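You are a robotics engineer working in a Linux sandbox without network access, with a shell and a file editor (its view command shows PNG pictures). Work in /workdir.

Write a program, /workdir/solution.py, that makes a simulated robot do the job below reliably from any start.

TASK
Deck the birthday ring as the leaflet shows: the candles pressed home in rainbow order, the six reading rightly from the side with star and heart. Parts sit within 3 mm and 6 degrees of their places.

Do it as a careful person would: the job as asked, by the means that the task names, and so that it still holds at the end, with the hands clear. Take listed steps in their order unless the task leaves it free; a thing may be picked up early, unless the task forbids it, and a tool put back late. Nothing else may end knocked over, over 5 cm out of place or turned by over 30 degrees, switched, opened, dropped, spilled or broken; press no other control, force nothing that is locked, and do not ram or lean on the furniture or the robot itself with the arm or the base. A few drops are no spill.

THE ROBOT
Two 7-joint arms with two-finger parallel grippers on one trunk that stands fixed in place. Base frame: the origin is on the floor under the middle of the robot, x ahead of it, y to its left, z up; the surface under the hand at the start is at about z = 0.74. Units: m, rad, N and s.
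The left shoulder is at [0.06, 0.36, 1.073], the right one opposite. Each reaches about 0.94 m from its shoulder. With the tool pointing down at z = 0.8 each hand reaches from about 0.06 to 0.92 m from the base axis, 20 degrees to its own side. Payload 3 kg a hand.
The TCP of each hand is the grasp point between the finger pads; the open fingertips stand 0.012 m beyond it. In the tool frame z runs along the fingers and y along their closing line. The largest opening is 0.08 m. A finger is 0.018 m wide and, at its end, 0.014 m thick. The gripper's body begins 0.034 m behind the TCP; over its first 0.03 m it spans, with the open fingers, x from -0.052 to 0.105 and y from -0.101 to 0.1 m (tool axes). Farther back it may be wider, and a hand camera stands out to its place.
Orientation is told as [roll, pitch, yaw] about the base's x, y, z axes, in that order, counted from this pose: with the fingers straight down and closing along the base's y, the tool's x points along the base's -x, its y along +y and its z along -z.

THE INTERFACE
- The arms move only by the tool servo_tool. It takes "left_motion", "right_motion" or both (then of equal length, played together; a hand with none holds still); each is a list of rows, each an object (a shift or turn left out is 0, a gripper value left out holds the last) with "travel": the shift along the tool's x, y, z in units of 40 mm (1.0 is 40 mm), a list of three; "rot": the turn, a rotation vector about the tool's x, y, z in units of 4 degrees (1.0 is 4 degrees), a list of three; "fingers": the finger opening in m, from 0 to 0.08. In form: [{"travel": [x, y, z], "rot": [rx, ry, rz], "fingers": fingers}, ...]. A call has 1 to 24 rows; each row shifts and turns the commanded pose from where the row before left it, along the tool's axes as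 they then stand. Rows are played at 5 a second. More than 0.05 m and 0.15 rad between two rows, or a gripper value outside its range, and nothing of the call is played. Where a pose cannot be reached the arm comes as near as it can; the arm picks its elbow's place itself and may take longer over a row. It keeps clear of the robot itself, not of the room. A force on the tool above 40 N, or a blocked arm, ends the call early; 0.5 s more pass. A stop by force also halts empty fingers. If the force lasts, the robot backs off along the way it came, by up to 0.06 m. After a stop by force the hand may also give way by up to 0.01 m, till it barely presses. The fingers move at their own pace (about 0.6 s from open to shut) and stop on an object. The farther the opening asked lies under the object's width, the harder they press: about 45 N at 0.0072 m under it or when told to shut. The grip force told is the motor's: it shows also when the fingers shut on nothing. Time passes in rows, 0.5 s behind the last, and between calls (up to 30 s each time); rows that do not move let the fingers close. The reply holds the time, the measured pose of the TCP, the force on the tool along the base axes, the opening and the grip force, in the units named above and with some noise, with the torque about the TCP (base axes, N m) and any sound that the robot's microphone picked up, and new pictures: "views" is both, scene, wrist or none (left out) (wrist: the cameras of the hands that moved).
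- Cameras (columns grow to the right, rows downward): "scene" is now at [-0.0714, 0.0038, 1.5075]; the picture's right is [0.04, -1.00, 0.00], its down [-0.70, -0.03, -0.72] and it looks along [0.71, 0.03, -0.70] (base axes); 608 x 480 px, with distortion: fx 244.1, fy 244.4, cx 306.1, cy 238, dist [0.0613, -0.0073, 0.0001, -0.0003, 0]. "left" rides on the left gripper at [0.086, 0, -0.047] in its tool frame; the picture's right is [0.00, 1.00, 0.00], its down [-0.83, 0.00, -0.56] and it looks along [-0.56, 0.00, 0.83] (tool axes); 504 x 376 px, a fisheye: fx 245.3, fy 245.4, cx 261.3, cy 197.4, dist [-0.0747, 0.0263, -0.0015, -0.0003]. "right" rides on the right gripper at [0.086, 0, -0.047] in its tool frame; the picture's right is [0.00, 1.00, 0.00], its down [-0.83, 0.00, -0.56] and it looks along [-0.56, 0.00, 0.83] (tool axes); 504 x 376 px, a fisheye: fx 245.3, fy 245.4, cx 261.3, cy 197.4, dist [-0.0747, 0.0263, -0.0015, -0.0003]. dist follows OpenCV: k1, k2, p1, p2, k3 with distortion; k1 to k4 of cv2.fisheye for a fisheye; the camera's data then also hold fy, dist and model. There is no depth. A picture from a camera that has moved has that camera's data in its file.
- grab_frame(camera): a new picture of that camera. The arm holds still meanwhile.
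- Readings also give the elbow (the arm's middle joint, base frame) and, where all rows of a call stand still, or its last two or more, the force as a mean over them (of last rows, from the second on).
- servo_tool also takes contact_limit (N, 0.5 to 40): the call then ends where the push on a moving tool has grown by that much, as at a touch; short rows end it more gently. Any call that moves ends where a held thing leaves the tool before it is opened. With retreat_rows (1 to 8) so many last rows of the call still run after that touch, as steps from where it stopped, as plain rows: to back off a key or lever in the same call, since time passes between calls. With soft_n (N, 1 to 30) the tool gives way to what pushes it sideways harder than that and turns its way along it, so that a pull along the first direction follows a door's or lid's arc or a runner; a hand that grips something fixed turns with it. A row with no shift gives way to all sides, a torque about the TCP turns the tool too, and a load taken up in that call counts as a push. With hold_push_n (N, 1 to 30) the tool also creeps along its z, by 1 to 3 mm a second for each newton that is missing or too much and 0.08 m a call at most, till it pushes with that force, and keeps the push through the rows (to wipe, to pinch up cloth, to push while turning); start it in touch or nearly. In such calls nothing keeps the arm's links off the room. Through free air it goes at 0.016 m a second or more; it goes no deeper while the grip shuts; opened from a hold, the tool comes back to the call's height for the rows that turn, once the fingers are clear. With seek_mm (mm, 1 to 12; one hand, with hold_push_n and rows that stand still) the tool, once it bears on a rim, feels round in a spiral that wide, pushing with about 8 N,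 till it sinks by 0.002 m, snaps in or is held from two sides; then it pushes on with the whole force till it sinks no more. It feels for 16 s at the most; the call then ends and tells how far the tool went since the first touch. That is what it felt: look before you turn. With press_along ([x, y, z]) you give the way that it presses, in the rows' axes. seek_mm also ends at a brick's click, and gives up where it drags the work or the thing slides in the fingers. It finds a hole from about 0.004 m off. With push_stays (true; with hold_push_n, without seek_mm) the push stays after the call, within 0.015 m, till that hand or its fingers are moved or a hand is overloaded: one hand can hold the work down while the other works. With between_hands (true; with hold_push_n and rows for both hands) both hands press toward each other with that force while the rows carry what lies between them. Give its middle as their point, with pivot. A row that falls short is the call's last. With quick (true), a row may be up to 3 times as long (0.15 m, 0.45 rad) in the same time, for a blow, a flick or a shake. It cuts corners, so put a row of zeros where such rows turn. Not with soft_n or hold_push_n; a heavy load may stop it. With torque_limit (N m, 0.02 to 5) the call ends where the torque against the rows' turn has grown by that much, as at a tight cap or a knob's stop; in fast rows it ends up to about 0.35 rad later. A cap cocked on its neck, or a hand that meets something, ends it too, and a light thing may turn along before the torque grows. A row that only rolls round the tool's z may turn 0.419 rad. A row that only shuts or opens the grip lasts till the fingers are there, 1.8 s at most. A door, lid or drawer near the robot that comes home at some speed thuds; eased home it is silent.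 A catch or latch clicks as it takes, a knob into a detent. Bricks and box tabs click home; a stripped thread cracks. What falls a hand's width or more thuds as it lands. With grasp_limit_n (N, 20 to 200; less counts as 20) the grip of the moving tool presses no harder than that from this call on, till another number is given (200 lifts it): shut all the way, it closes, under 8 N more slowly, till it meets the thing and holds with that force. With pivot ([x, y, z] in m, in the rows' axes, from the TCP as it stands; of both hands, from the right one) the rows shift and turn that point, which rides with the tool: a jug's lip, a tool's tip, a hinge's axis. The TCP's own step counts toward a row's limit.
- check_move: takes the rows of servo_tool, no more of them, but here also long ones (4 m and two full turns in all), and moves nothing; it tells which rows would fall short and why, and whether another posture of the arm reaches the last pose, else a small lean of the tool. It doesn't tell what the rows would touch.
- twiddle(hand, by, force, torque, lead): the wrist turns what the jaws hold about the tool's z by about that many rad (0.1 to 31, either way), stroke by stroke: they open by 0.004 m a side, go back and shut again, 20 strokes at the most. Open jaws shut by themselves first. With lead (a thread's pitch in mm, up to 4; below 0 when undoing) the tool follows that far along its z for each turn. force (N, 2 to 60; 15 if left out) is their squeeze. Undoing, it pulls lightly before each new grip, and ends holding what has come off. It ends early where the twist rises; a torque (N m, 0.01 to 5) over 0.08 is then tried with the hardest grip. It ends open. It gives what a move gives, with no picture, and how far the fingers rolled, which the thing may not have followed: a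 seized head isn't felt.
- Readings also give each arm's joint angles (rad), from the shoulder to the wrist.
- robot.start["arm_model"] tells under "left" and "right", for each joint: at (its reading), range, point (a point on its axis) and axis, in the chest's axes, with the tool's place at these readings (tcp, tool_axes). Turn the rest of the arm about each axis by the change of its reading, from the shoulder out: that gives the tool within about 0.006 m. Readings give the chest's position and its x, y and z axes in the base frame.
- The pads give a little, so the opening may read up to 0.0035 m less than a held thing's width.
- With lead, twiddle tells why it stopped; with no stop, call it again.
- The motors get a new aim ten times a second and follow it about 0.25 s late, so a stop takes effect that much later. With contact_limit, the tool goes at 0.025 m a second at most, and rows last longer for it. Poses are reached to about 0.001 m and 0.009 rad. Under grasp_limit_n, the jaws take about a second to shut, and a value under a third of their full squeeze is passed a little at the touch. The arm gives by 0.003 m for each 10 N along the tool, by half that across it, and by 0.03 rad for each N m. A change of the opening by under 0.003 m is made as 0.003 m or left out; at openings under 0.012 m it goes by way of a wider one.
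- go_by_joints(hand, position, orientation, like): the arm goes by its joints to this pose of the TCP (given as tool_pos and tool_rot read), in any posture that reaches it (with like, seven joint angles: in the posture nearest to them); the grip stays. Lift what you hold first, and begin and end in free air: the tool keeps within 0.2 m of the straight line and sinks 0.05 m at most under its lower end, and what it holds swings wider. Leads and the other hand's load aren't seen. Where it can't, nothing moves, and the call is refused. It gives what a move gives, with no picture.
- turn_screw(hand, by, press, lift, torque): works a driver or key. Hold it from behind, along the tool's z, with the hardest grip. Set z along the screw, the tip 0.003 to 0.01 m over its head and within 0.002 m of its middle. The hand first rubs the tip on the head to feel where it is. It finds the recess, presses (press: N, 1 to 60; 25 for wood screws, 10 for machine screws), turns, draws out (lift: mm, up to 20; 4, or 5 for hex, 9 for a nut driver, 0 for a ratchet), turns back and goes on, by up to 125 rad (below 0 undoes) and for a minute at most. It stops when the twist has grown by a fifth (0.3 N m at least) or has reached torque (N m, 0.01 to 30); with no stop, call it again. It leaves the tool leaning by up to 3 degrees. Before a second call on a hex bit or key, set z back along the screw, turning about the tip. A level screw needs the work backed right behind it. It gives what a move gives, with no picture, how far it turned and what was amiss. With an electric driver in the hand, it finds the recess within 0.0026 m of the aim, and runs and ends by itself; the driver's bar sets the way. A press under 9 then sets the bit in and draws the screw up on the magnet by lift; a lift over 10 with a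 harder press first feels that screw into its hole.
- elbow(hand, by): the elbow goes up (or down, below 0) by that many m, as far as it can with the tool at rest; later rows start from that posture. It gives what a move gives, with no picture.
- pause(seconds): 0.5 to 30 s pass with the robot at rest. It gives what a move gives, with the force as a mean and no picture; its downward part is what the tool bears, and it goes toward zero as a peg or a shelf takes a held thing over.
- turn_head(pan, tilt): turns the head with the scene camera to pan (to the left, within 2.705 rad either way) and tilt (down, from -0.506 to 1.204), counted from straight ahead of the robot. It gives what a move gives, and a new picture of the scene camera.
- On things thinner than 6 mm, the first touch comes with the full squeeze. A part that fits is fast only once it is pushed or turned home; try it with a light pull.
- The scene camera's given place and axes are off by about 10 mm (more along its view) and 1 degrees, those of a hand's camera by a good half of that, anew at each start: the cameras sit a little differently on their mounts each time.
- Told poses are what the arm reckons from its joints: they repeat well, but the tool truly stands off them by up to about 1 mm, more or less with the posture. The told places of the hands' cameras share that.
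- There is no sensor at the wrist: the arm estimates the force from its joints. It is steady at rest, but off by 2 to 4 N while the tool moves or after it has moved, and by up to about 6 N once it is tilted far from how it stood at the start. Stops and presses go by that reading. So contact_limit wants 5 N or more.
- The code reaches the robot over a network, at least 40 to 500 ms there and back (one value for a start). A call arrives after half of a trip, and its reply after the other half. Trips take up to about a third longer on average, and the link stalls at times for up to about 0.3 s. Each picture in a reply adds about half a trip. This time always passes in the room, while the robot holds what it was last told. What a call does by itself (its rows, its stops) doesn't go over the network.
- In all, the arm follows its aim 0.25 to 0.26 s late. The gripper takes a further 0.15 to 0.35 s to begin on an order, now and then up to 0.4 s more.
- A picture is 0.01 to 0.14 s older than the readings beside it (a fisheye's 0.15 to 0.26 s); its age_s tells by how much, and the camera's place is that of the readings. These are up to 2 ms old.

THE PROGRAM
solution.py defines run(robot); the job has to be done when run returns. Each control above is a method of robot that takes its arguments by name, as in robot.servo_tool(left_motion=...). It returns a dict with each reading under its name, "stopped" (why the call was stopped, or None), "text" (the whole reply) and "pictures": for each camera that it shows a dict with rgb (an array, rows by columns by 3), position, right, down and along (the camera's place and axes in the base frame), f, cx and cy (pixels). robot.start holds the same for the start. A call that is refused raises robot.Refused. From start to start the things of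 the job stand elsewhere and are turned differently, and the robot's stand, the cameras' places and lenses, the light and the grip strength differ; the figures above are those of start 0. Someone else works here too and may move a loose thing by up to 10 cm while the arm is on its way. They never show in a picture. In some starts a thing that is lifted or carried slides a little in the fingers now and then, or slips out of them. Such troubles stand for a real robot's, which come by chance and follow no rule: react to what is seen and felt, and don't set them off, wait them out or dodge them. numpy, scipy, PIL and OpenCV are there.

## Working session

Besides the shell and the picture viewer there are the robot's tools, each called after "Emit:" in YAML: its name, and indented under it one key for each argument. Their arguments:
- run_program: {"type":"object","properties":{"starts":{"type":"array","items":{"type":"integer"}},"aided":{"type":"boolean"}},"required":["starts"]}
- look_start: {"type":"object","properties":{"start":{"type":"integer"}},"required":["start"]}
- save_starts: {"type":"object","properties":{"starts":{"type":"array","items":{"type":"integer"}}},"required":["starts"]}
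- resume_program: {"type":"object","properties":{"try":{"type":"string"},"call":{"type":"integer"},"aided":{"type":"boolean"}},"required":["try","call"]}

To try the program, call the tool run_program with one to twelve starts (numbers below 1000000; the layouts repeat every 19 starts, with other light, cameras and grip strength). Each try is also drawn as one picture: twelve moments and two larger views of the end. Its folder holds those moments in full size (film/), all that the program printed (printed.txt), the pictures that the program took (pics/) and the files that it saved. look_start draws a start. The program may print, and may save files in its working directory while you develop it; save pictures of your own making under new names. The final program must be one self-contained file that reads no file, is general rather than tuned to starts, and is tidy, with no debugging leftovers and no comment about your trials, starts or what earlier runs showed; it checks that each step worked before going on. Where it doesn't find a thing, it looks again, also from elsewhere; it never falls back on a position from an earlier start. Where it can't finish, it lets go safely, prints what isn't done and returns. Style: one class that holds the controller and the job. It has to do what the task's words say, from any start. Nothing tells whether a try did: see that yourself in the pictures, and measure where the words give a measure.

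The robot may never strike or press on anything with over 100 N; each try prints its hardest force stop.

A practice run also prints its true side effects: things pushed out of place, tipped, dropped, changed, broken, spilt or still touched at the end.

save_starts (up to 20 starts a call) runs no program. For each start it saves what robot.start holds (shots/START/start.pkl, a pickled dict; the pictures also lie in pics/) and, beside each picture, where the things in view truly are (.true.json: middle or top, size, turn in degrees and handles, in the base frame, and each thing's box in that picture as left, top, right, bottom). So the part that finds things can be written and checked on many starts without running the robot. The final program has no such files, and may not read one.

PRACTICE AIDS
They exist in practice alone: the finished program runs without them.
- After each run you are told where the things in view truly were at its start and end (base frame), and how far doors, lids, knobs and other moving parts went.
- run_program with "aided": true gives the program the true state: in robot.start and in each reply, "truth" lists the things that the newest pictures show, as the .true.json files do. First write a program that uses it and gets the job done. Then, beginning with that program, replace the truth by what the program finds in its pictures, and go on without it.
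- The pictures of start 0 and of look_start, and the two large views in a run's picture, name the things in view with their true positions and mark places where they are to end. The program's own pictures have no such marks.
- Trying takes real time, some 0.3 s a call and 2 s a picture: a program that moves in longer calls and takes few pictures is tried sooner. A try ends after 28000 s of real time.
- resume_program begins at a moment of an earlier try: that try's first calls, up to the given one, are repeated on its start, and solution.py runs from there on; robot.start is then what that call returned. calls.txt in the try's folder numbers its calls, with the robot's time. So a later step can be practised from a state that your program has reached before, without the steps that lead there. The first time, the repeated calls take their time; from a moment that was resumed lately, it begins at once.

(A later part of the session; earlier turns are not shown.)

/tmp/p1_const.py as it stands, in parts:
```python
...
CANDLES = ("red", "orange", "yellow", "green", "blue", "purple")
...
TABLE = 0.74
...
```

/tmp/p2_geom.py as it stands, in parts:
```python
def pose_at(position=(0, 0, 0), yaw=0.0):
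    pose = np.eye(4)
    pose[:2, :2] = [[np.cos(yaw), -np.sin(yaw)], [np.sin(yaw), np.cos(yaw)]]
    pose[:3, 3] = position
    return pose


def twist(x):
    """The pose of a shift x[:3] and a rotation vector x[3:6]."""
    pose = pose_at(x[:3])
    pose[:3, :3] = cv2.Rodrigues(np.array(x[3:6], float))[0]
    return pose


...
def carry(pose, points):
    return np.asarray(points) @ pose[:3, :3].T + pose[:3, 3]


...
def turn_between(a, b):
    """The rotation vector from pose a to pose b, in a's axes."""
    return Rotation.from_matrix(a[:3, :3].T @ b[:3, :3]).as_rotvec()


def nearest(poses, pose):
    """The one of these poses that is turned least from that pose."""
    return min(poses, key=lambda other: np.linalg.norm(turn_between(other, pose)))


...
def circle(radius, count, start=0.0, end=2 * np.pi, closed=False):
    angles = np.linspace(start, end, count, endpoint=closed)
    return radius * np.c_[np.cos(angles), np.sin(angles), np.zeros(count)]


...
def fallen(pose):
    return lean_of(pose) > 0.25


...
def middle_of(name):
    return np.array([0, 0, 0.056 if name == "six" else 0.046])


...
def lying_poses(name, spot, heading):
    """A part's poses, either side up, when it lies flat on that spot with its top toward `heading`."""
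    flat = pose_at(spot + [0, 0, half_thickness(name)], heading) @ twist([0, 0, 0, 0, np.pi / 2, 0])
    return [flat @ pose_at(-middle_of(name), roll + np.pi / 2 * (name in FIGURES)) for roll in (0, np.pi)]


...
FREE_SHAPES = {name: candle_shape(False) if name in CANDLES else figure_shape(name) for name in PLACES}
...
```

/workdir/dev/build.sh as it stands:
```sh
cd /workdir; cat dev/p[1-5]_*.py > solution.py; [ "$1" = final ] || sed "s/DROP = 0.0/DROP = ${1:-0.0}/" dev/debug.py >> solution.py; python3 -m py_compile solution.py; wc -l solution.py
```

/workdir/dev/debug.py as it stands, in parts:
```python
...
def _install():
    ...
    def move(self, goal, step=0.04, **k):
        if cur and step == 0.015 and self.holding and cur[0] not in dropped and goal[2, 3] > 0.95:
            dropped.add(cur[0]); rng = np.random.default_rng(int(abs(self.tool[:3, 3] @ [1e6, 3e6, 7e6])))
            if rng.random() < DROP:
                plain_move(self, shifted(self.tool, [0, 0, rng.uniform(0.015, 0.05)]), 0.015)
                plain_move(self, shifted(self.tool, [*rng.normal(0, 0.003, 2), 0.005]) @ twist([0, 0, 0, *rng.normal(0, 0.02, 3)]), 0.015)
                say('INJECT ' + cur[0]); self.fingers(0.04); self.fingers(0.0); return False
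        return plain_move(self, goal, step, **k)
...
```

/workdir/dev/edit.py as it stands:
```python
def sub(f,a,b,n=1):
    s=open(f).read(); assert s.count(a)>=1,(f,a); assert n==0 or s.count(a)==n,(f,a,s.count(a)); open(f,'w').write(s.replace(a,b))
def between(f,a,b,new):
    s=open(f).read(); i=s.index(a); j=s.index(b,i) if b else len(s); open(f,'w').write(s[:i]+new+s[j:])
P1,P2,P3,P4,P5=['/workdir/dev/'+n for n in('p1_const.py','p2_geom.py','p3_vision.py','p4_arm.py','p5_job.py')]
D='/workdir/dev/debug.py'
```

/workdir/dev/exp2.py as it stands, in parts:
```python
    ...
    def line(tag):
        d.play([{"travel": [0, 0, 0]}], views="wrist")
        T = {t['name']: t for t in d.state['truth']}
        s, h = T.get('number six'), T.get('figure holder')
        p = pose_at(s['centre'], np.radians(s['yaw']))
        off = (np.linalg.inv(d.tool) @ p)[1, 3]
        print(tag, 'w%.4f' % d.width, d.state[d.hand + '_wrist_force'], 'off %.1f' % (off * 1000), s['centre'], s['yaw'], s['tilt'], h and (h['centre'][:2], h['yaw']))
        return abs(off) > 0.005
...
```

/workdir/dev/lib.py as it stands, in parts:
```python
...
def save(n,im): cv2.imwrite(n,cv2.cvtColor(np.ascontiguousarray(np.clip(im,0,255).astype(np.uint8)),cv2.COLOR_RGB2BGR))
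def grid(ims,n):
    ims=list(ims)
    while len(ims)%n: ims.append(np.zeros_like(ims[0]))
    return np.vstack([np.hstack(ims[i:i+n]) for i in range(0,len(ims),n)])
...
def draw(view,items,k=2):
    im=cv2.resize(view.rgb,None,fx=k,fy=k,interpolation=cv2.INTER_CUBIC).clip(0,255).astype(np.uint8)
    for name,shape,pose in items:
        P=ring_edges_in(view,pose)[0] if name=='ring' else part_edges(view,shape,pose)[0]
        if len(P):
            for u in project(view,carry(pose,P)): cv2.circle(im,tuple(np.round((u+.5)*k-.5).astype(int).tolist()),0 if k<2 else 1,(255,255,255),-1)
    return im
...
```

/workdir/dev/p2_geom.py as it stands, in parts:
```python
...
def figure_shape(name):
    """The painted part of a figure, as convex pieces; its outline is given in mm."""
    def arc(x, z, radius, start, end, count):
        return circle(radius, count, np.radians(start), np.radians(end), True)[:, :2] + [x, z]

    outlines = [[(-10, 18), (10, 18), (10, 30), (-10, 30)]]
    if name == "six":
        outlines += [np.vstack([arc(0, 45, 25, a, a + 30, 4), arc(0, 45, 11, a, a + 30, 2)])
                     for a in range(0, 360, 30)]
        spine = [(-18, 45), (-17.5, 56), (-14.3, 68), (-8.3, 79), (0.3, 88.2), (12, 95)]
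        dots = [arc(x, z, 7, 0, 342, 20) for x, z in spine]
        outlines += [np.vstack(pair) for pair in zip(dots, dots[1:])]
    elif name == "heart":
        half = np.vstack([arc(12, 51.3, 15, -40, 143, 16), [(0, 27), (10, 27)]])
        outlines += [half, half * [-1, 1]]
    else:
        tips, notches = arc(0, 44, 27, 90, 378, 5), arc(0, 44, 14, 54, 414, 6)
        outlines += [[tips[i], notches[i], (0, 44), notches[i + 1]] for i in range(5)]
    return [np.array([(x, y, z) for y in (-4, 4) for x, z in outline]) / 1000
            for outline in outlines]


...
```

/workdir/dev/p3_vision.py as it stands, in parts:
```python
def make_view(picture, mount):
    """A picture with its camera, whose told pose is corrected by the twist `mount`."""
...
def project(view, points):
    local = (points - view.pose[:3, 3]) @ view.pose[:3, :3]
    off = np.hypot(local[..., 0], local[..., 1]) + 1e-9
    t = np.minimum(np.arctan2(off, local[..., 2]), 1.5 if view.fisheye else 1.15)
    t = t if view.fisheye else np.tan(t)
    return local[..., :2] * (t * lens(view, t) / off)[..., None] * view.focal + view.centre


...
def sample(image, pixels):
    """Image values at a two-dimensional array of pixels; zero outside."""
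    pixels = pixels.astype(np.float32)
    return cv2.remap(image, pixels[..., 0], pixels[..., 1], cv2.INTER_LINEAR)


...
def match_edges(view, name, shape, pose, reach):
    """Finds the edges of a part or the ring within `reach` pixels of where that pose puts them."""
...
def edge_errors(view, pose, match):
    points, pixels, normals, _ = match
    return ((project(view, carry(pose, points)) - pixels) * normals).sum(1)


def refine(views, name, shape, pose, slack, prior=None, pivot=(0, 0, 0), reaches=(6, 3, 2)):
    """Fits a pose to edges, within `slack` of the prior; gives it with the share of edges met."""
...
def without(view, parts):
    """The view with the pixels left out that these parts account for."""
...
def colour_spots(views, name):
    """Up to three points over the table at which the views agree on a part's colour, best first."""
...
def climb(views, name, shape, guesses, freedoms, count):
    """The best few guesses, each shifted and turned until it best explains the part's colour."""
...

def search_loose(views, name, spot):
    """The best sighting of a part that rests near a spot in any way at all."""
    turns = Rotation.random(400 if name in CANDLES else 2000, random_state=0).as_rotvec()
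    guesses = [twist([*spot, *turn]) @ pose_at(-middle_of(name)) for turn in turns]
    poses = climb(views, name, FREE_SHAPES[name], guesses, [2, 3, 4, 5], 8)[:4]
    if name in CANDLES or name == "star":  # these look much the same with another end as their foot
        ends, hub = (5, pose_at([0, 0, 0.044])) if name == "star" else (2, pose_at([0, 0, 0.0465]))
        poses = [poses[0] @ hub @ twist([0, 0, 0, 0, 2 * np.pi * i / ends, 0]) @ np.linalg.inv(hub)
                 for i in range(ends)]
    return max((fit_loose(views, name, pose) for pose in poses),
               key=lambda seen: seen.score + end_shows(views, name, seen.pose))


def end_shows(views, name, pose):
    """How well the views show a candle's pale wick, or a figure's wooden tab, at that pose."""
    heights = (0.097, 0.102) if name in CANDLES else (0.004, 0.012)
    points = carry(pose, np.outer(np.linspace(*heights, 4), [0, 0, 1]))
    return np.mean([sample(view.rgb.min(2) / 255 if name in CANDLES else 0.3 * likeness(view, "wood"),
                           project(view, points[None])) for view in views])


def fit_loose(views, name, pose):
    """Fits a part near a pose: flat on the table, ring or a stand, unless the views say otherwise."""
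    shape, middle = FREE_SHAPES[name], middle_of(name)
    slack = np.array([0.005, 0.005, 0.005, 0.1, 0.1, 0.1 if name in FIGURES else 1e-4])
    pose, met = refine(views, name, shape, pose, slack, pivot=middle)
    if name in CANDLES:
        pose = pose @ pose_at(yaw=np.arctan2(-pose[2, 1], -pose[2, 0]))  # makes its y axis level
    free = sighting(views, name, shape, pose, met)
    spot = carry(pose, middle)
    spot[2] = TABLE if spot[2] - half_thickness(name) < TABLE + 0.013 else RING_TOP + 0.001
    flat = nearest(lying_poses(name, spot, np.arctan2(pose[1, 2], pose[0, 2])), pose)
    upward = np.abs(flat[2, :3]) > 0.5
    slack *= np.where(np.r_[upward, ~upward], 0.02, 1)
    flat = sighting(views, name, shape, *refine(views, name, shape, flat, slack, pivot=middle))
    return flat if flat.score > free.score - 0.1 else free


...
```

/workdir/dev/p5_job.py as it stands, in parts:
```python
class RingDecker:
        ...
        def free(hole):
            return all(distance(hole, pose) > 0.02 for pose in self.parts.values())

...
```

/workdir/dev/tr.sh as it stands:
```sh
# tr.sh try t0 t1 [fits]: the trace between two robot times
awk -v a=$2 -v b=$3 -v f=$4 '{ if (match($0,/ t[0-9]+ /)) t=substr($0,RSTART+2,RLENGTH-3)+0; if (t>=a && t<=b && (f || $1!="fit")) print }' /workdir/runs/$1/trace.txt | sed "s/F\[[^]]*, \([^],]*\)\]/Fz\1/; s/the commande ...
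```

```bash
cd /workdir && W=170 sh dev/tr.sh 030_start17 752 786 f | tail -42 | cut -c1-130;  W=170 sh dev/tr.sh 030_start17 850 1000 | grep "note\|TRANSFER"; echo; W=170 sh dev/tr.sh 030_start13 460 620 | grep "note\|TRANSFER\|c8\|grasp\|pick"; echo;  W=170 sh dev/tr.sh 030_start11 520 690 | grep "note\|TRANSFER\|c8\|grasp\|pick\|SET"
```

```text
 ~6 l <452.5 267.3 959.7 y99.5 l11.3> Fz-0.6 w0.0800 t754 
 ~1 l <452.4 267.2 959.7 y99.6 l11.3> Fz-0.4 w0.0800 t755 pic105 
 ~16 l <348.8 297.7 960.4 y155.6 l14.1> Fz-0.3 w0.0800 t759 ["left hand out of reach, approached as far as the arm can: row 14 (ro
 ~3 l <348.8 297.4 960.3 y155.5 l14.1> Fz-0.1 w0.0800 t760 ['left hand out of reach, approached as far as the arm can: row 1 (row 
 ~3 l <347.7 297.9 960.4 y156.0 l14.1> Fz-0.1 w0.0800 t761 ['left hand out of reach, approached as far as the arm can: row 1 (row 
 ~3 l <347.7 298.0 960.3 y156.0 l14.0> Fz-0.1 w0.0800 t762 ['left hand out of reach, approached as far as the arm can: row 1 (row 
 ~3 l <347.7 298.0 960.3 y156.0 l14.0> Fz-0.1 w0.0800 t762 ['left hand out of reach, approached as far as the arm can: row 1 (row 
 ~1 l <347.7 298.0 960.3 y156.0 l14.0> Fz-0.1 w0.0800 t763 pic106 
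 ~16 l <456.4 284.9 960.9 y-123.4 l11.3> Fz-0.3 w0.0800 t767 
 ~1 l <456.2 285.0 961.0 y-123.6 l11.4> Fz-0.1 w0.0800 t768 pic107 
 fit star <448.8 286.7 750.0 y-173.1 l0.0> met 0.07
 fit star <447.9 290.3 750.0 y-173.3 l3.6> met 0.08
 fit star <492.0 299.2 734.2 y129.0 l77.0> met 0.33
 fit star <494.1 300.9 744.0 y126.2 l90.0> met 0.41
 fit star <492.8 251.8 757.4 y51.7 l100.8> met 0.36
 fit star <493.6 250.1 744.0 y54.3 l90.0> met 0.32
 fit star <444.0 238.5 766.5 y-17.9 l113.6> met 0.38
 fit star <445.5 233.8 744.0 y-18.2 l90.0> met 0.40
 fit star <414.2 277.1 750.3 y-91.3 l91.2> met 0.53
 fit star <415.0 275.4 744.0 y-90.3 l90.0> met 0.52
 fit star <444.6 312.6 727.6 y-162.1 l65.6> met 0.33
 fit star <445.6 316.8 744.0 y-162.0 l90.0> met 0.41
 note star loose 1.34 <415.0 275.4 744.0 y-90.3 l90.0> axis [1.0, -0.006, -0.0]
find -> True
plan star -> plan(left None 8.4 <-0.0 -12.7 52.0 y-90.0 l45.0>)
TRANSFER star plan(left None 8.4 <-0.0 -12.7 52.0 y-90.0 l45.0>)
 PICK star plan(left None 8.4 <-0.0 -12.7 52.0 y-90.0 l45.0>)
 ~17 l <466.8 276.3 878.2 y179.8 l45.3> Fz0.4 w0.0760 t782 
 ~1 l <466.8 276.2 878.6 y179.8 l45.1> Fz0.2 w0.0760 t783 pic108 
 fit star <414.9 275.5 753.3 y-89.9 l98.3> met 0.67
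 fit star <415.0 275.4 744.0 y-90.3 l90.0> met 0.52
 note star 1.51 <414.9 275.5 753.3 y-89.9 l98.3> axis [0.99, 0.005, -0.144]
 ~3 l <466.8 276.2 878.6 y179.8 l45.2> Fz0.3 w0.0760 t784 
 ~1 l <466.7 276.1 879.7 y179.8 l45.1> Fz0.5 w0.0760 t786 
 pick star -> False
transfer star -> False
FIND [star] [[0.415, 0.276, 0.753],[0.467, 0.276, 0.88]]
 note star loose 1.37 <414.9 275.6 744.0 y-90.4 l90.0> axis [1.0, -0.007, -0.0]
TRANSFER star plan(left None 10.4 <-0.0 -12.7 52.0 y-90.0 l45.0>)
 note star 1.50 <414.6 275.2 753.5 y-89.7 l97.7> axis [0.991, 0.013, -0.134]
 note star loose 1.35 <415.0 275.4 744.0 y89.7 l90.0> axis [1.0, -0.006, -0.0]
TRANSFER star plan(left None 11.3 <0.0 9.1 52.0 y90.0 l90.0>)
 note star 1.52 <414.9 276.1 752.8 y89.5 l98.4> axis [0.989, -0.009, -0.147]
 note star loose 1.39 <414.9 275.5 744.0 y89.5 l90.0> axis [1.0, -0.008, -0.0]
TRANSFER star plan(left None 11.3 <0.0 9.9 52.0 y-90.0 l85.0>)
 note star 1.53 <415.1 276.5 755.1 y89.4 l101.0> axis [0.982, -0.013, -0.19]
 note star loose 1.35 <414.9 275.6 744.0 y89.7 l90.0> axis [1.0, -0.005, -0.0]
TRANSFER star plan(left None 11.4 <0.0 12.7 52.0 y90.0 l45.0>)
 note star 1.49 <414.8 275.6 753.2 y89.8 l97.6> axis [0.991, 0.002, -0.133]

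 pick heart -> False
 note star 1.38 <686.1 293.5 750.5 y140.8 l0.1> axis 
 note heart loose 1.32 <819.1 344.5 744.2 y-175.3 l85.3> axis [-0.065, 0.994, 0.083]
TRANSFER heart plan(left None 11.4 <1.9 9.4 51.8 y-13.1 l84.3>)
 note heart 1.25 <820.8 344.5 744.0 y-174.7 l90.0> axis [-0.093, 0.996, -0.0]
 pick heart -> False
 note star 1.28 <686.1 293.6 750.2 y141.0 l0.1> axis 
 note heart loose 1.32 <818.2 344.4 743.9 y-176.3 l84.8> axis [-0.046, 0.995, 0.09]
TRANSFER heart plan(left None 11.1 <2.0 9.5 51.9 y-13.3 l84.3>)
 note heart 1.23 <819.5 344.5 744.0 y-176.0 l90.0> axis [-0.07, 0.998, 0.0]
 pick heart -> False
 note star 1.27 <686.1 293.4 750.3 y140.8 l0.0> axis 
 note heart loose 1.23 <820.5 344.4 744.0 y-175.0 l90.0> axis [-0.086, 0.996, 0.0]
TRANSFER heart plan(left None 10.0 <0.0 9.9 51.0 y8.8 l94.1>)
 ~1 l <816.9 395.5 877.2 y-119.4 l5.0> Fz0.8 w0.0798 t586 pic80 
 note heart 1.27 <820.4 344.5 744.0 y-174.9 l90.0> axis [-0.089, 0.996, -0.0]
 ~25 l <814.6 394.9 754.4 y-119.3 l5.1> Fz0.2 w0.0798 t595 c8 
 ~3 l <816.2 395.8 754.2 y-119.1 l4.9> Fz0.2 w0.0644 t599 {'grasp_limit_n': 20} 
 pick heart -> True
 ~10 l <485.5 239.8 756.9 y146.1 l5.3> Fz-1.8 w0.0644 t614 c8 

 ~1 l <622.7 332.0 879.8 y-169.4 l0.1> Fz0.7 w0.0000 t520 pic84 
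 SET_DOWN star <619.7 325.4 750.8 y12.1 l0.2> 0.032
 pick star -> False
 ~1 l <587.9 301.0 959.4 y-143.6 l0.2> Fz0.8 w0.0800 t525 pic85 
 ~1 l <591.3 353.2 959.8 y136.2 l0.2> Fz-0.1 w0.0800 t529 pic86 
 ~1 l <634.6 263.7 960.7 y102.8 l11.5> Fz-1.1 w0.0800 t533 pic87 
 ~1 l <506.7 293.3 959.5 y171.3 l20.0> Fz1.0 w0.0800 t537 pic88 
 ~1 l <637.8 282.0 960.1 y-119.9 l11.7> Fz0.2 w0.0800 t542 pic89 
 note star loose 1.41 <651.2 305.0 772.8 y159.7 l65.0> axis [-0.406, -0.81, -0.423]
TRANSFER star plan(left None 12.5 <3.3 -12.7 1.9 y90.0 l80.0>)
 note star 1.35 <650.9 305.4 772.5 y159.7 l114.0> axis [-0.408, -0.817, -0.406]
 ~21 l <647.8 299.6 783.3 y66.0 l20.2> Fz-0.7 w0.0441 t566 c8 
 ~3 l <647.9 299.7 783.3 y66.0 l20.2> Fz-1.0 w0.0191 t568 {'grasp_limit_n': 20} 
 pick star -> True
 SET_DOWN star <367.5 -37.5 744.0 y-135.0 l90.0> 0.044
 ~10 l <365.7 -40.5 758.4 y135.2 l10.1> Fz2.4 w0.0191 t583 c8 
 note star loose 1.31 <366.4 -41.1 744.0 y45.1 l90.0> axis [0.708, -0.706, -0.0]
TRANSFER star plan(left None 8.4 <0.0 12.7 52.0 y90.0 l45.0>)
 note star 1.36 <366.6 -41.0 754.6 y44.9 l99.1> axis [0.7, -0.696, -0.158]
 pick star -> False
 note star loose 1.33 <366.3 -41.0 744.0 y45.2 l90.0> axis [0.709, -0.705, -0.0]
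TRANSFER star plan(left None 9.4 <0.0 12.7 52.0 y90.0 l45.0>)
 note star 1.30 <366.5 -41.0 744.0 y44.7 l90.0> axis [0.703, -0.711, -0.0]
 ~25 l <402.6 -78.0 755.8 y134.7 l45.1> Fz0.5 w0.0760 t665 c8 
 ~3 l <403.8 -77.5 756.9 y135.1 l44.8> Fz0.6 w0.0495 t668 {'grasp_limit_n': 20} 
 pick star -> True
 SET_DOWN star <607.8 375.9 750.6 y12.4 l0.1> 0.076
 ~10 l <605.9 384.5 805.7 y102.3 l45.3> Fz3.5 w0.0495 t682 c8 
```

```bash
cd /workdir && cat > /tmp/face.py <<'E'
exec(open('/workdir/dev/lib.py').read())
ims=[]
for r,name,ns in(('030_start17','star',(105,108)),('022_start17','star',(143,144)),('030_start13','heart',(79,80)),('030_start17','heart',None),('022_start17','six',(25,26))):
    L=pickle.load(open(f'runs/{r}/log.pkl','rb'))
    if ns is None:
        ns=[e['n'] for e in L if name in e['parts'] and fallen(e['parts'][name]) and e['held'] is None][-1:]; ns+=[ns[0]+1]
    e=L[ns[1]]; p=e['parts'][name]; p=nearest(lying_poses(name,carry(p,middle_of(name))*[1,1,0]+[0,0,TABLE],np.arctan2(p[1,2],p[0,2])),p)
    for n in ns:
        e=L[n]; v=make_view(e['reply']['pictures'][e['hand']],e['mount'])
        x,z=np.meshgrid(np.arange(-40,40,.25),np.arange(105,-10,-.25)); y=4*np.sign(p[2,1])
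        im=np.ascontiguousarray(sample(v.rgb,project(v,carry(p,np.stack([x,x*0+y,z],-1)/1000))).clip(0,255).astype(np.uint8))
        for piece in FREE_SHAPES[name]:
            q=cv2.convexHull(np.round(np.c_[piece[:,0]*4000+160,420-piece[:,2]*4000]).astype(np.int32)); cv2.polylines(im,[q],True,(255,255,255),1)
        cv2.line(im,(110,420),(210,420),(255,0,0),1); ims.append(im)
save('v/a.png',grid(ims,5))
E
python3 /tmp/face.py
```

```text
(no output)
```

View /workdir/v/a.png

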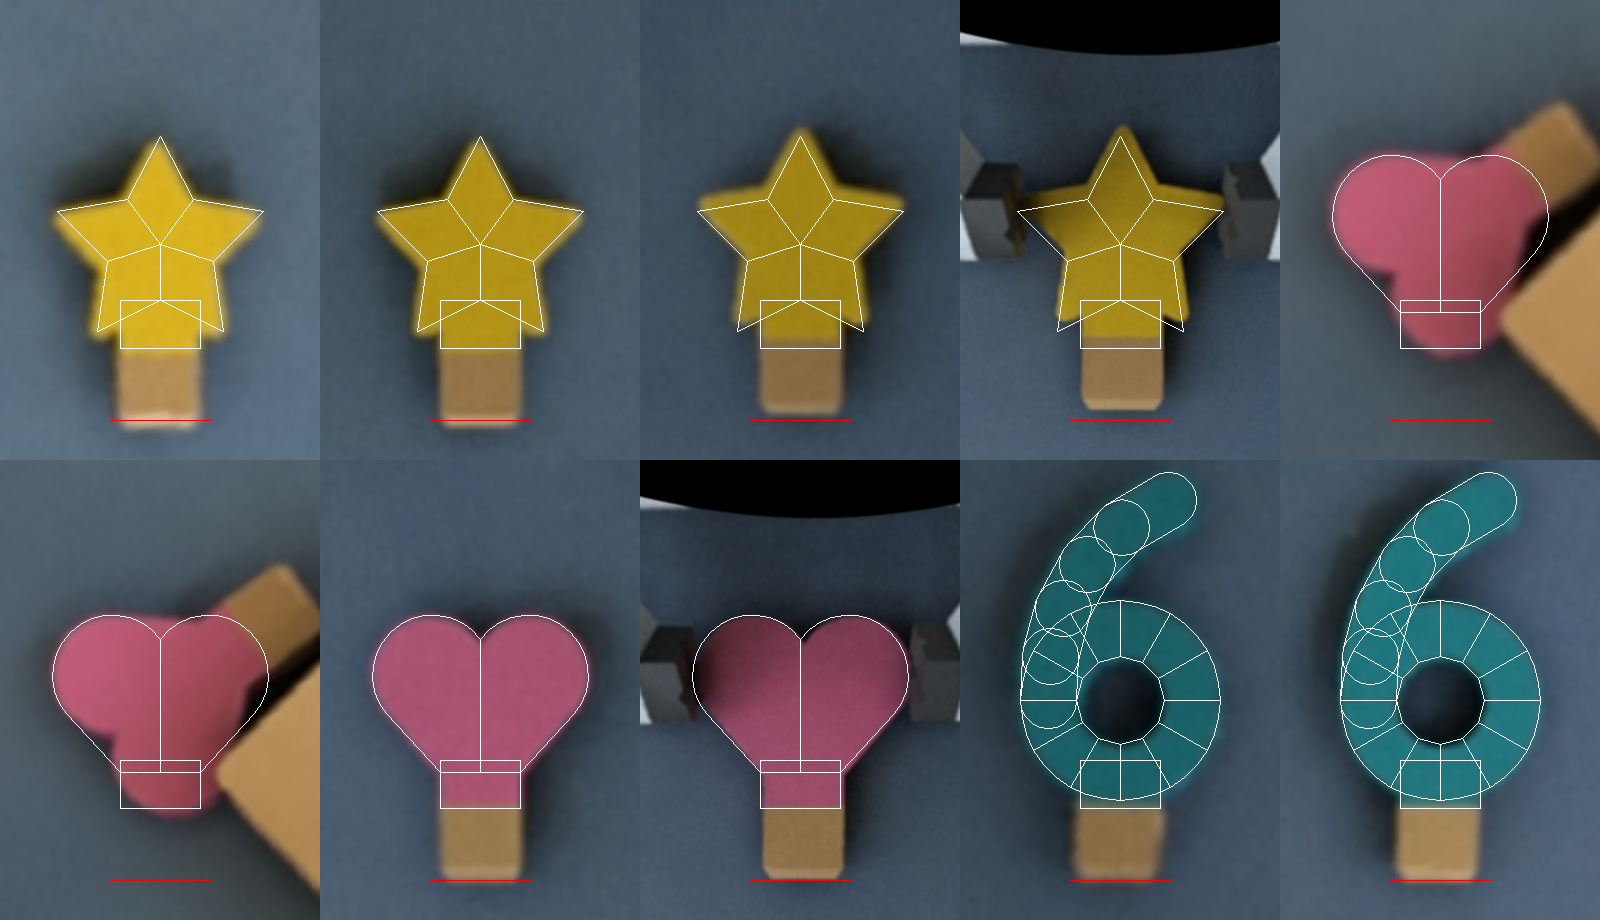

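```bash
cd /workdir && cat > /tmp/starfit.py <<'E'
exec(open('/workdir/dev/lib.py').read())
from scipy.optimize import minimize
sets=[]
for r,ns in(('030_start17',(105,106,107,108)),('022_start17',(140,141,142,143)),('022_start13',(177,178,179)),('022_start14',(75,76,77))):
    L=pickle.load(open(f'runs/{r}/log.pkl','rb')); V=[make_view(L[n]['reply']['pictures'][L[n]['hand']],L[n]['mount']) for n in ns]
    p=search_loose(V,'star',colour_spots(V,'star')[0]).pose
    sets.append((V,nearest(lying_poses('star',carry(p,middle_of('star'))*[1,1,0]+[0,0,TABLE],np.arctan2(p[1,2],p[0,2])),p)))
def shape(R,n,rho):
    def arc(x,z,radius,start,end,count): return circle(radius,count,np.radians(start),np.radians(end),True)[:,:2]+[x,z]
    o=[[(-10,18),(10,18),(10,30),(-10,30)]]; tips,no=arc(0,44,R-rho,90,378,5),arc(0,44,n,54,414,6)
    o+=[np.vstack([arc(*tips[i],rho,30+72*i,150+72*i,4),no[i],(0,44),no[i+1]]) for i in range(5)]
    return [np.array([(x,y,z) for y in(-4,4) for x,z in q])/1000 for q in o]
def score(x,show=False):
    s=shape(*x); t=[]
    for V,p in sets:
        sl=np.array([.005,.0001,.005,.002,.1,.002]); q,met=refine(V,'star',s,p,sl,pivot=middle_of('star'))
        e=np.concatenate([edge_errors(v,q,match_edges(v,'star',s,q,3)) for v in V]); t.append(np.mean(np.minimum(e**2,2)))
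        if show:
            f,m2=refine(V,'star',s,p,np.array([.005]*3+[.1]*3),pivot=middle_of('star')); print('  flat %.2f free %.2f tilt %.1f dz %.1f'%(met,m2,np.degrees(np.linalg.norm(turn_between(f,q))),1000*(carry(f,middle_of('star'))[2]-.744)))
    return np.mean(t)
print('old',score([27,14,0.01],True))
r=minimize(score,[27.5,15,1.5],method='Nelder-Mead',options=dict(maxfev=60,initial_simplex=np.array([27.5,15,1.5])+np.vstack([np.zeros(3),.7*np.eye(3)]))); print(r.x,r.fun); score(r.x,True)
E
timeout 570 python3 /tmp/starfit.py
```

```text
  flat 0.51 free 0.65 tilt 7.9 dz 2.7
  flat 0.50 free 0.50 tilt 0.7 dz 1.5
  flat 0.58 free 0.65 tilt 5.6 dz 3.2
  flat 0.67 free 0.66 tilt 2.0 dz 1.4
old 0.7110685464297226
[26.57 15.07  1.98] 0.4439100320989775
  flat 0.86 free 0.87 tilt 1.4 dz 1.3
  flat 0.70 free 0.69 tilt 0.8 dz 0.4
  flat 0.69 free 0.71 tilt 9.4 dz 3.2
  flat 0.72 free 0.71 tilt 1.3 dz 0.0
```

```bash
cd /workdir && python3 - <<'E'
exec(open('/workdir/dev/edit.py').read())
sub(P2,'''        tips, notches = arc(0, 44, 27, 90, 378, 5), arc(0, 44, 14, 54, 414, 6)
        outlines += [[tips[i], notches[i], (0, 44), notches[i + 1]] for i in range(5)]
''','''        tips, notches = arc(0, 44, 24.6, 90, 378, 5), arc(0, 44, 15, 54, 414, 6)
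        outlines += [[*arc(*tips[i], 2, 30 + 72 * i, 150 + 72 * i, 4), *notches[i:i + 2], (0, 44)]
                     for i in range(5)]
''')
between(P3,"def search_loose","def end_shows",'''def search_loose(views, name, spot):
    """The best sighting of a part that rests near a spot in any way at all.

    A part looks much the same with another end or lobe as its foot, so each of those is tried.
    """
    shape, hub = FREE_SHAPES[name], pose_at(middle_of(name))
    turns = Rotation.random(400 if name in CANDLES else 2000, random_state=0).as_rotvec()
    guesses = [twist([*spot, *turn]) @ np.linalg.inv(hub) for turn in turns]
    poses = climb(views, name, shape, guesses, [2, 3, 4, 5], 8)[:3]
    ends = {"star": 5, "heart": 3}.get(name, 2)
    turned = [poses[0] @ hub @ twist([0, 0, 0, 0, 2 * np.pi * i / ends, 0]) @ np.linalg.inv(hub)
              for i in range(1, ends)]
    poses += climb(views, name, shape, turned, [2, 3, 4, 5], ends)
    return max((fit_loose(views, name, pose) for pose in poses),
               key=lambda seen: seen.score + end_shows(views, name, seen.pose))


''')
sub(P3,'''    return flat if flat.score > free.score - 0.1 else free
''','''    margin = 0.25 if np.linalg.norm(turn_between(flat.pose, free.pose)) < 0.2 else 0.1
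    return flat if flat.score > free.score - margin else free
''')
E
cat > /tmp/allloose.py <<'E'
exec(open('/workdir/dev/lib.py').read())
import re
ims=[]
for r in sys.argv[2:]:
    T=open(f'runs/{r}/trace.txt').read().split('\n'); pics=[]; L=pickle.load(open(f'runs/{r}/log.pkl','rb')); seen=[]
    for l in T:
        m=re.search(r'pic(\d+)',l)
        if m: pics.append(int(m.group(1)))
        s=l.split()
        if len(s)>3 and s[0]=='note' and s[2]=='loose':
            name=s[1]; at=np.array([float(s[4][1:]),float(s[5])])
            if sum(n==name and np.linalg.norm(at-a)<8 for n,a in seen)>0: continue
            seen.append((name,at)); es=[L[n] for n in pics[-3:]]
            others={k:p for k,p in es[0]['parts'].items() if (k in CANDLES)!=(name in CANDLES)}
            V=[without(make_view(e['reply']['pictures'][e['hand']],e['mount']),others) for e in es]
            sp=colour_spots(V,name); t=time.time()
            q=search_loose(V,name,sp[0]); p=q.pose
            print(r[:3],r[9:],pics[-1],name,'was',s[3],'now %.2f'%q.score,np.round(carry(p,middle_of(name))*1000),'axis',p[:3,2],'%.0fs'%(time.time()-t),flush=True)
            v=V[1]; u=project(v,carry(p,middle_of(name))); im=draw(v,[(name,FREE_SHAPES[name],p)],2)
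            q=project(v,carry(p,[0,0,0.006])); cv2.circle(im,tuple((2*q).astype(int).tolist()),3,(255,0,0),-1)
            x,y=np.clip((2*u).astype(int)-90,0,[1008-180,752-180]); ims.append(im[y:y+180,x:x+180])
save(sys.argv[1],grid(ims,8))
E
(timeout 570 python3 /tmp/allloose.py v/a.png 030_start13 030_start17 030_start11 030_start3 030_start18 > /tmp/a.txt &  timeout 570 python3 /tmp/allloose.py v/b.png 030_start9 022_start15 022_start13 022_start16 > /tmp/b.txt; wait); cat /tmp/a.txt /tmp/b.txt; python3 -c "
import cv2,numpy as np
cv2.imwrite('v/a.png',np.vstack([cv2.imread('v/a.png'),cv2.imread('v/b.png')]))"
```

```text
030 13 67 heart was 1.32 now 1.45 [817. 389. 744.] axis [ 0.85 -0.52 -0.  ] 2s
030 13 85 heart was 1.66 now 1.66 [476. 230. 744.] axis [-0.56 -0.83 -0.  ] 2s
030 17 55 purple was 1.61 now 1.61 [ 725. -369.  764.] axis [ 0.77 -0.47 -0.43] 1s
030 17 61 purple was 1.65 now 1.65 [342.  56. 747.] axis [ 0.7   0.71 -0.  ] 2s
030 17 81 heart was 1.65 now 1.65 [669. 250. 771.] axis [-0.96 -0.28  0.  ] 2s
030 17 87 heart was 1.67 now 1.67 [340.  59. 744.] axis [ 0.71 -0.7  -0.  ] 2s
030 17 101 star was 1.46 now 1.58 [736. 115. 744.] axis [ 0.86  0.52 -0.  ] 3s
030 17 107 star was 1.34 now 1.61 [460. 276. 744.] axis [1. 0. 0.] 3s
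030 11 89 star was 1.41 now 1.57 [633. 268. 753.] axis [-0.42 -0.81 -0.41] 3s
030 11 95 star was 1.31 now 1.54 [399. -73. 744.] axis [ 0.71 -0.7   0.  ] 3s
030 3 79 star was 1.47 now 1.61 [551. 248. 771.] axis [0.39 0.92 0.  ] 3s
030 3 87 star was 1.46 now 1.51 [569. 281. 789.] axis [ 0.79 -0.54  0.29] 3s
030 18 19 six was 1.11 now 1.11 [680. 362. 812.] axis [-0.28  0.01  0.96] 6s
030 18 70 heart was 1.63 now 1.63 [545. 343. 744.] axis [0.41 0.91 0.  ] 2s
030 9 26 green was 1.53 now 1.55 [ 556. -227.  775.] axis [ 0.71  0.71 -0.  ] 2s
030 9 33 green was 1.54 now 1.54 [ 549. -221.  775.] axis [ 0.4   0.92 -0.  ] 2s
030 9 39 green was 1.74 now 1.74 [345. 177. 747.] axis [ 0.82  0.57 -0.  ] 2s
030 9 65 blue was 1.54 now 1.54 [ 414. -133.  765.] axis [-0.75  0.49 -0.45] 2s
030 9 71 blue was 1.69 now 1.69 [355. -56. 747.] axis [ 0.71  0.71 -0.  ] 2s
030 9 106 heart was 1.67 now 1.66 [514. 504. 744.] axis [ 0.04 -1.    0.  ] 2s
022 15 45 blue was 1.57 now 1.58 [ 741. -246.  775.] axis [0.65 0.76 0.  ] 2s
022 15 53 orange was 1.08 now 1.08 [ 702. -340.  770.] axis [-0.84 -0.31 -0.45] 2s
022 15 59 blue was 1.51 now 1.52 [380.  69. 748.] axis [ 0.7   0.71 -0.  ] 2s
022 15 65 orange was 1.50 now 1.50 [ 499. -249.  747.] axis [-1.   -0.01  0.  ] 2s
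022 15 85 purple was 1.66 now 1.67 [ 802. -172.  763.] axis [ 0.82  0.44 -0.37] 2s
022 15 91 purple was 1.68 now 1.68 [380.  70. 748.] axis [0.71 0.71 0.  ] 2s
022 15 105 red was 1.78 now 1.78 [ 858. -135.  748.] axis [ 0.96 -0.27 -0.  ] 2s
022 15 111 red was 1.80 now 1.80 [493. 259. 748.] axis [ 0.83  0.57 -0.  ] 2s
022 15 125 heart was 1.62 now 1.62 [554. 446. 765.] axis [ 0.9  -0.27  0.33] 2s
022 13 32 green was 1.61 now 1.61 [ 887. -156.  747.] axis [ 0.72 -0.69 -0.  ] 2s
022 13 62 green was 1.74 now 1.74 [375.  46. 747.] axis [-0.82 -0.58  0.  ] 2s
022 13 68 green was 1.72 now 1.73 [423.  67. 748.] axis [-0.85 -0.53  0.  ] 1s
022 13 88 blue was 1.61 now 1.61 [ 643. -241.  774.] axis [ 0.94  0.33 -0.  ] 2s
022 13 94 blue was 1.63 now 1.63 [366.  78. 747.] axis [ 0.82  0.57 -0.  ] 2s
022 13 120 purple was 1.62 now 1.62 [ 564. -139.  747.] axis [-0.92 -0.39  0.  ] 2s
022 13 163 star was 1.48 now 1.59 [731. 310. 771.] axis [ 0.95  0.3  -0.  ] 3s
022 13 169 star was 1.10 now 1.58 [370.  62. 744.] axis [ 0.71 -0.71 -0.  ] 3s
022 13 179 star was 1.38 now 1.51 [813.  79. 744.] axis [-0.37  0.93  0.  ] 3s
022 16 43 yellow was 1.40 now 1.40 [ 764. -171.  775.] axis [ 0.12 -0.99 -0.  ] 2s
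022 16 49 yellow was 1.61 now 1.61 [420. -52. 747.] axis [-0.71 -0.7   0.  ] 2s
022 16 65 orange was 1.47 now 1.46 [485. -80. 747.] axis [ 0.39  0.92 -0.  ] 2s
022 16 79 blue was 1.65 now 1.65 [ 755. -140.  775.] axis [ 0.47  0.88 -0.  ] 2s
022 16 85 blue was 1.60 now 1.61 [ 504. -267.  747.] axis [ 0.82  0.58 -0.  ] 2s
022 16 111 heart was 1.74 now 1.74 [629. 414. 812.] axis [0.01 0.01 1.  ] 2s
```

View /workdir/v/a.png

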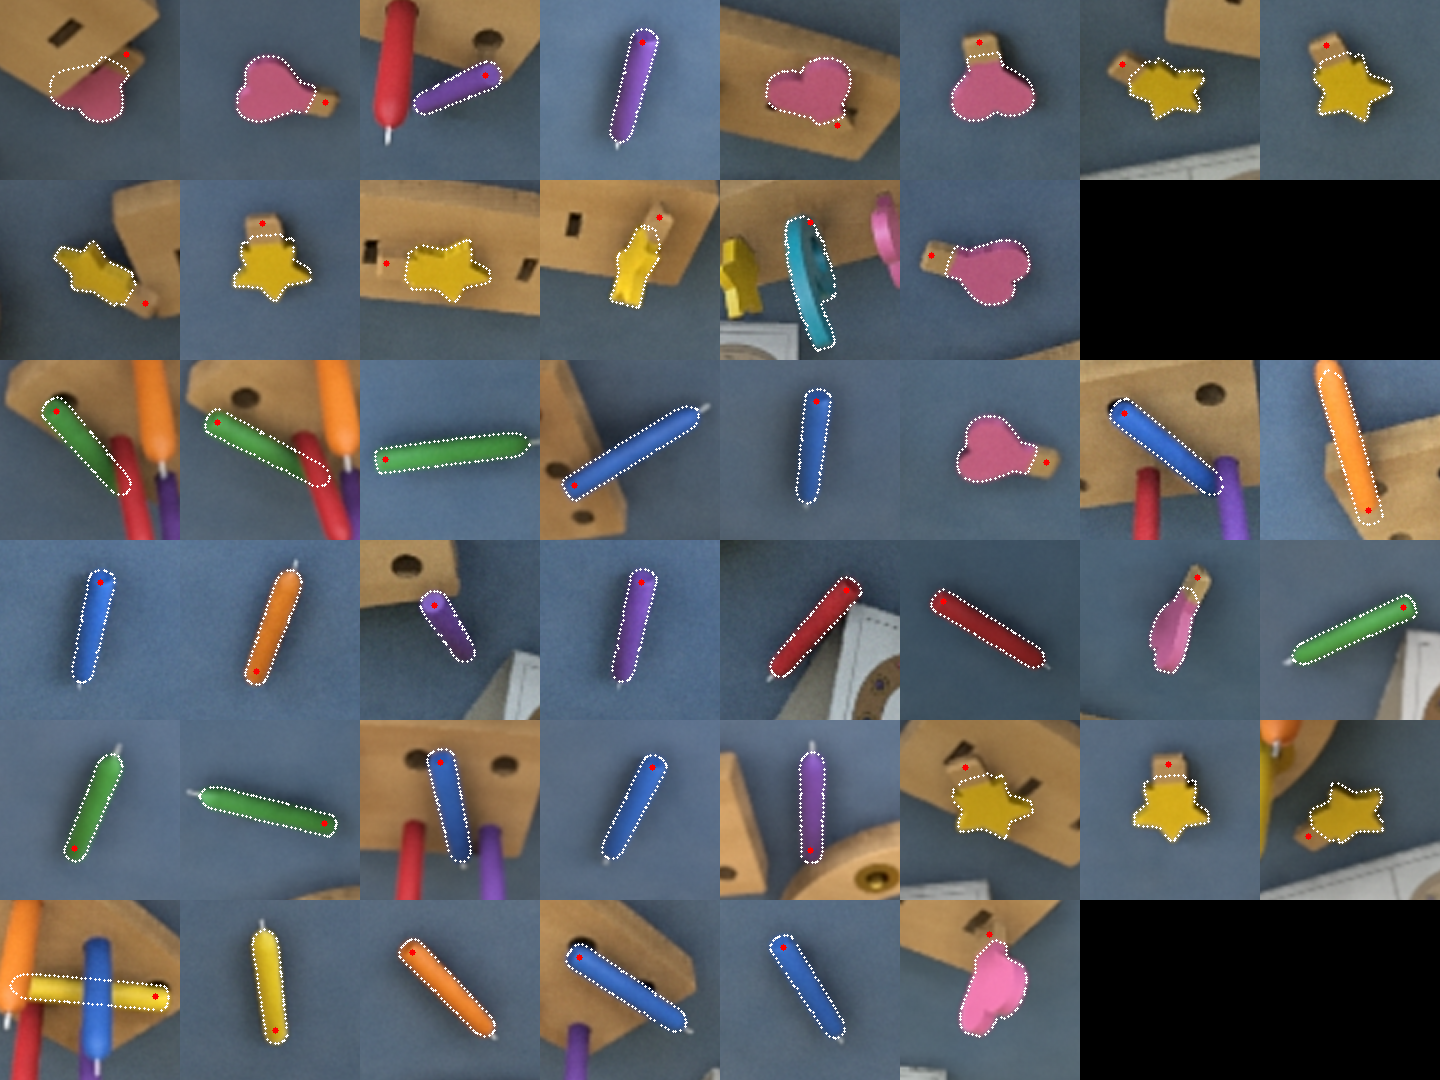

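```bash
cd /workdir && timeout 500 python3 dev/plantest.py | cut -c1-150 | tail -20; sh dev/build.sh 0.5 && sed -i "s/if rng.random() < DROP:/if rng.random() < (0.9 if cur[0] in FIGURES else 0.15):/" solution.py
```

```text
0 six l-5 gre r yel l15 ora l20 blu r red l20(c2.9 s0.672) pur r10 hea l sta l 3.2
1 six l5 gre>red r(c3.4 s0.654) gre l5 yel l10 blu l15 ora r5 pur r25(c2.7 s0.700) red r hea l5 sta l 4.5
2 six l5 gre r yel l blu r ora l5 pur l red l hea l sta l 3.8
3 six r5 gre r yel r blu r ora r pur r red r hea l sta l 2.7
4 six>heart l5(c3.7 s0.602) six r-5 gre r yel r10 ora r20 blu r red r20 pur r hea l sta l 2.6
5 six l-5 gre r yel r blu l ora r pur l5 red r hea l sta l5 3.8
6 six r5 gre r yel r blu r ora r pur r red r hea r sta r 2.7
7 six l20 gre r10 yel r15 blu r ora r pur r5 red r5 hea l sta l10 1.8
8 six l10 gre r yel r5 ora r20 blu r red r25(c2.8 s0.699) pur r5 sta l20 hea l5 3.1
9 six l5 gre r yel l blu r ora l pur r red l hea l sta l 3.8
10 six l5 gre r-5 yel r blu r ora r pur r red r hea l sta l 2.3
11 six l-5 gre r yel l blu l5 ora r pur l red r hea l-5 sta l 3.2
12 six r-5 gre r yel r blu r ora r pur r red r hea l sta l 2.9
13 six l10 gre r yel l10 blu r ora r5 pur r red r hea l sta l 2.9
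14 six l-5 gre r yel r blu r ora r pur r red r10 sta l25(c2.8 s0.551) hea l 2.8
15 six l gre r yel r blu r ora r5 pur r red r5 hea l sta l 2.7
16 six l5 gre r yel r10 ora r20 blu r red r25 pur r5 hea l sta l 2.6
17 six l10 gre r yel r blu r ora r pur r red r hea l sta l 2.4
18 six l-5 gre r5 yel r blu r ora r pur r5 red r5 hea l sta l 2.1
1555 solution.py
```

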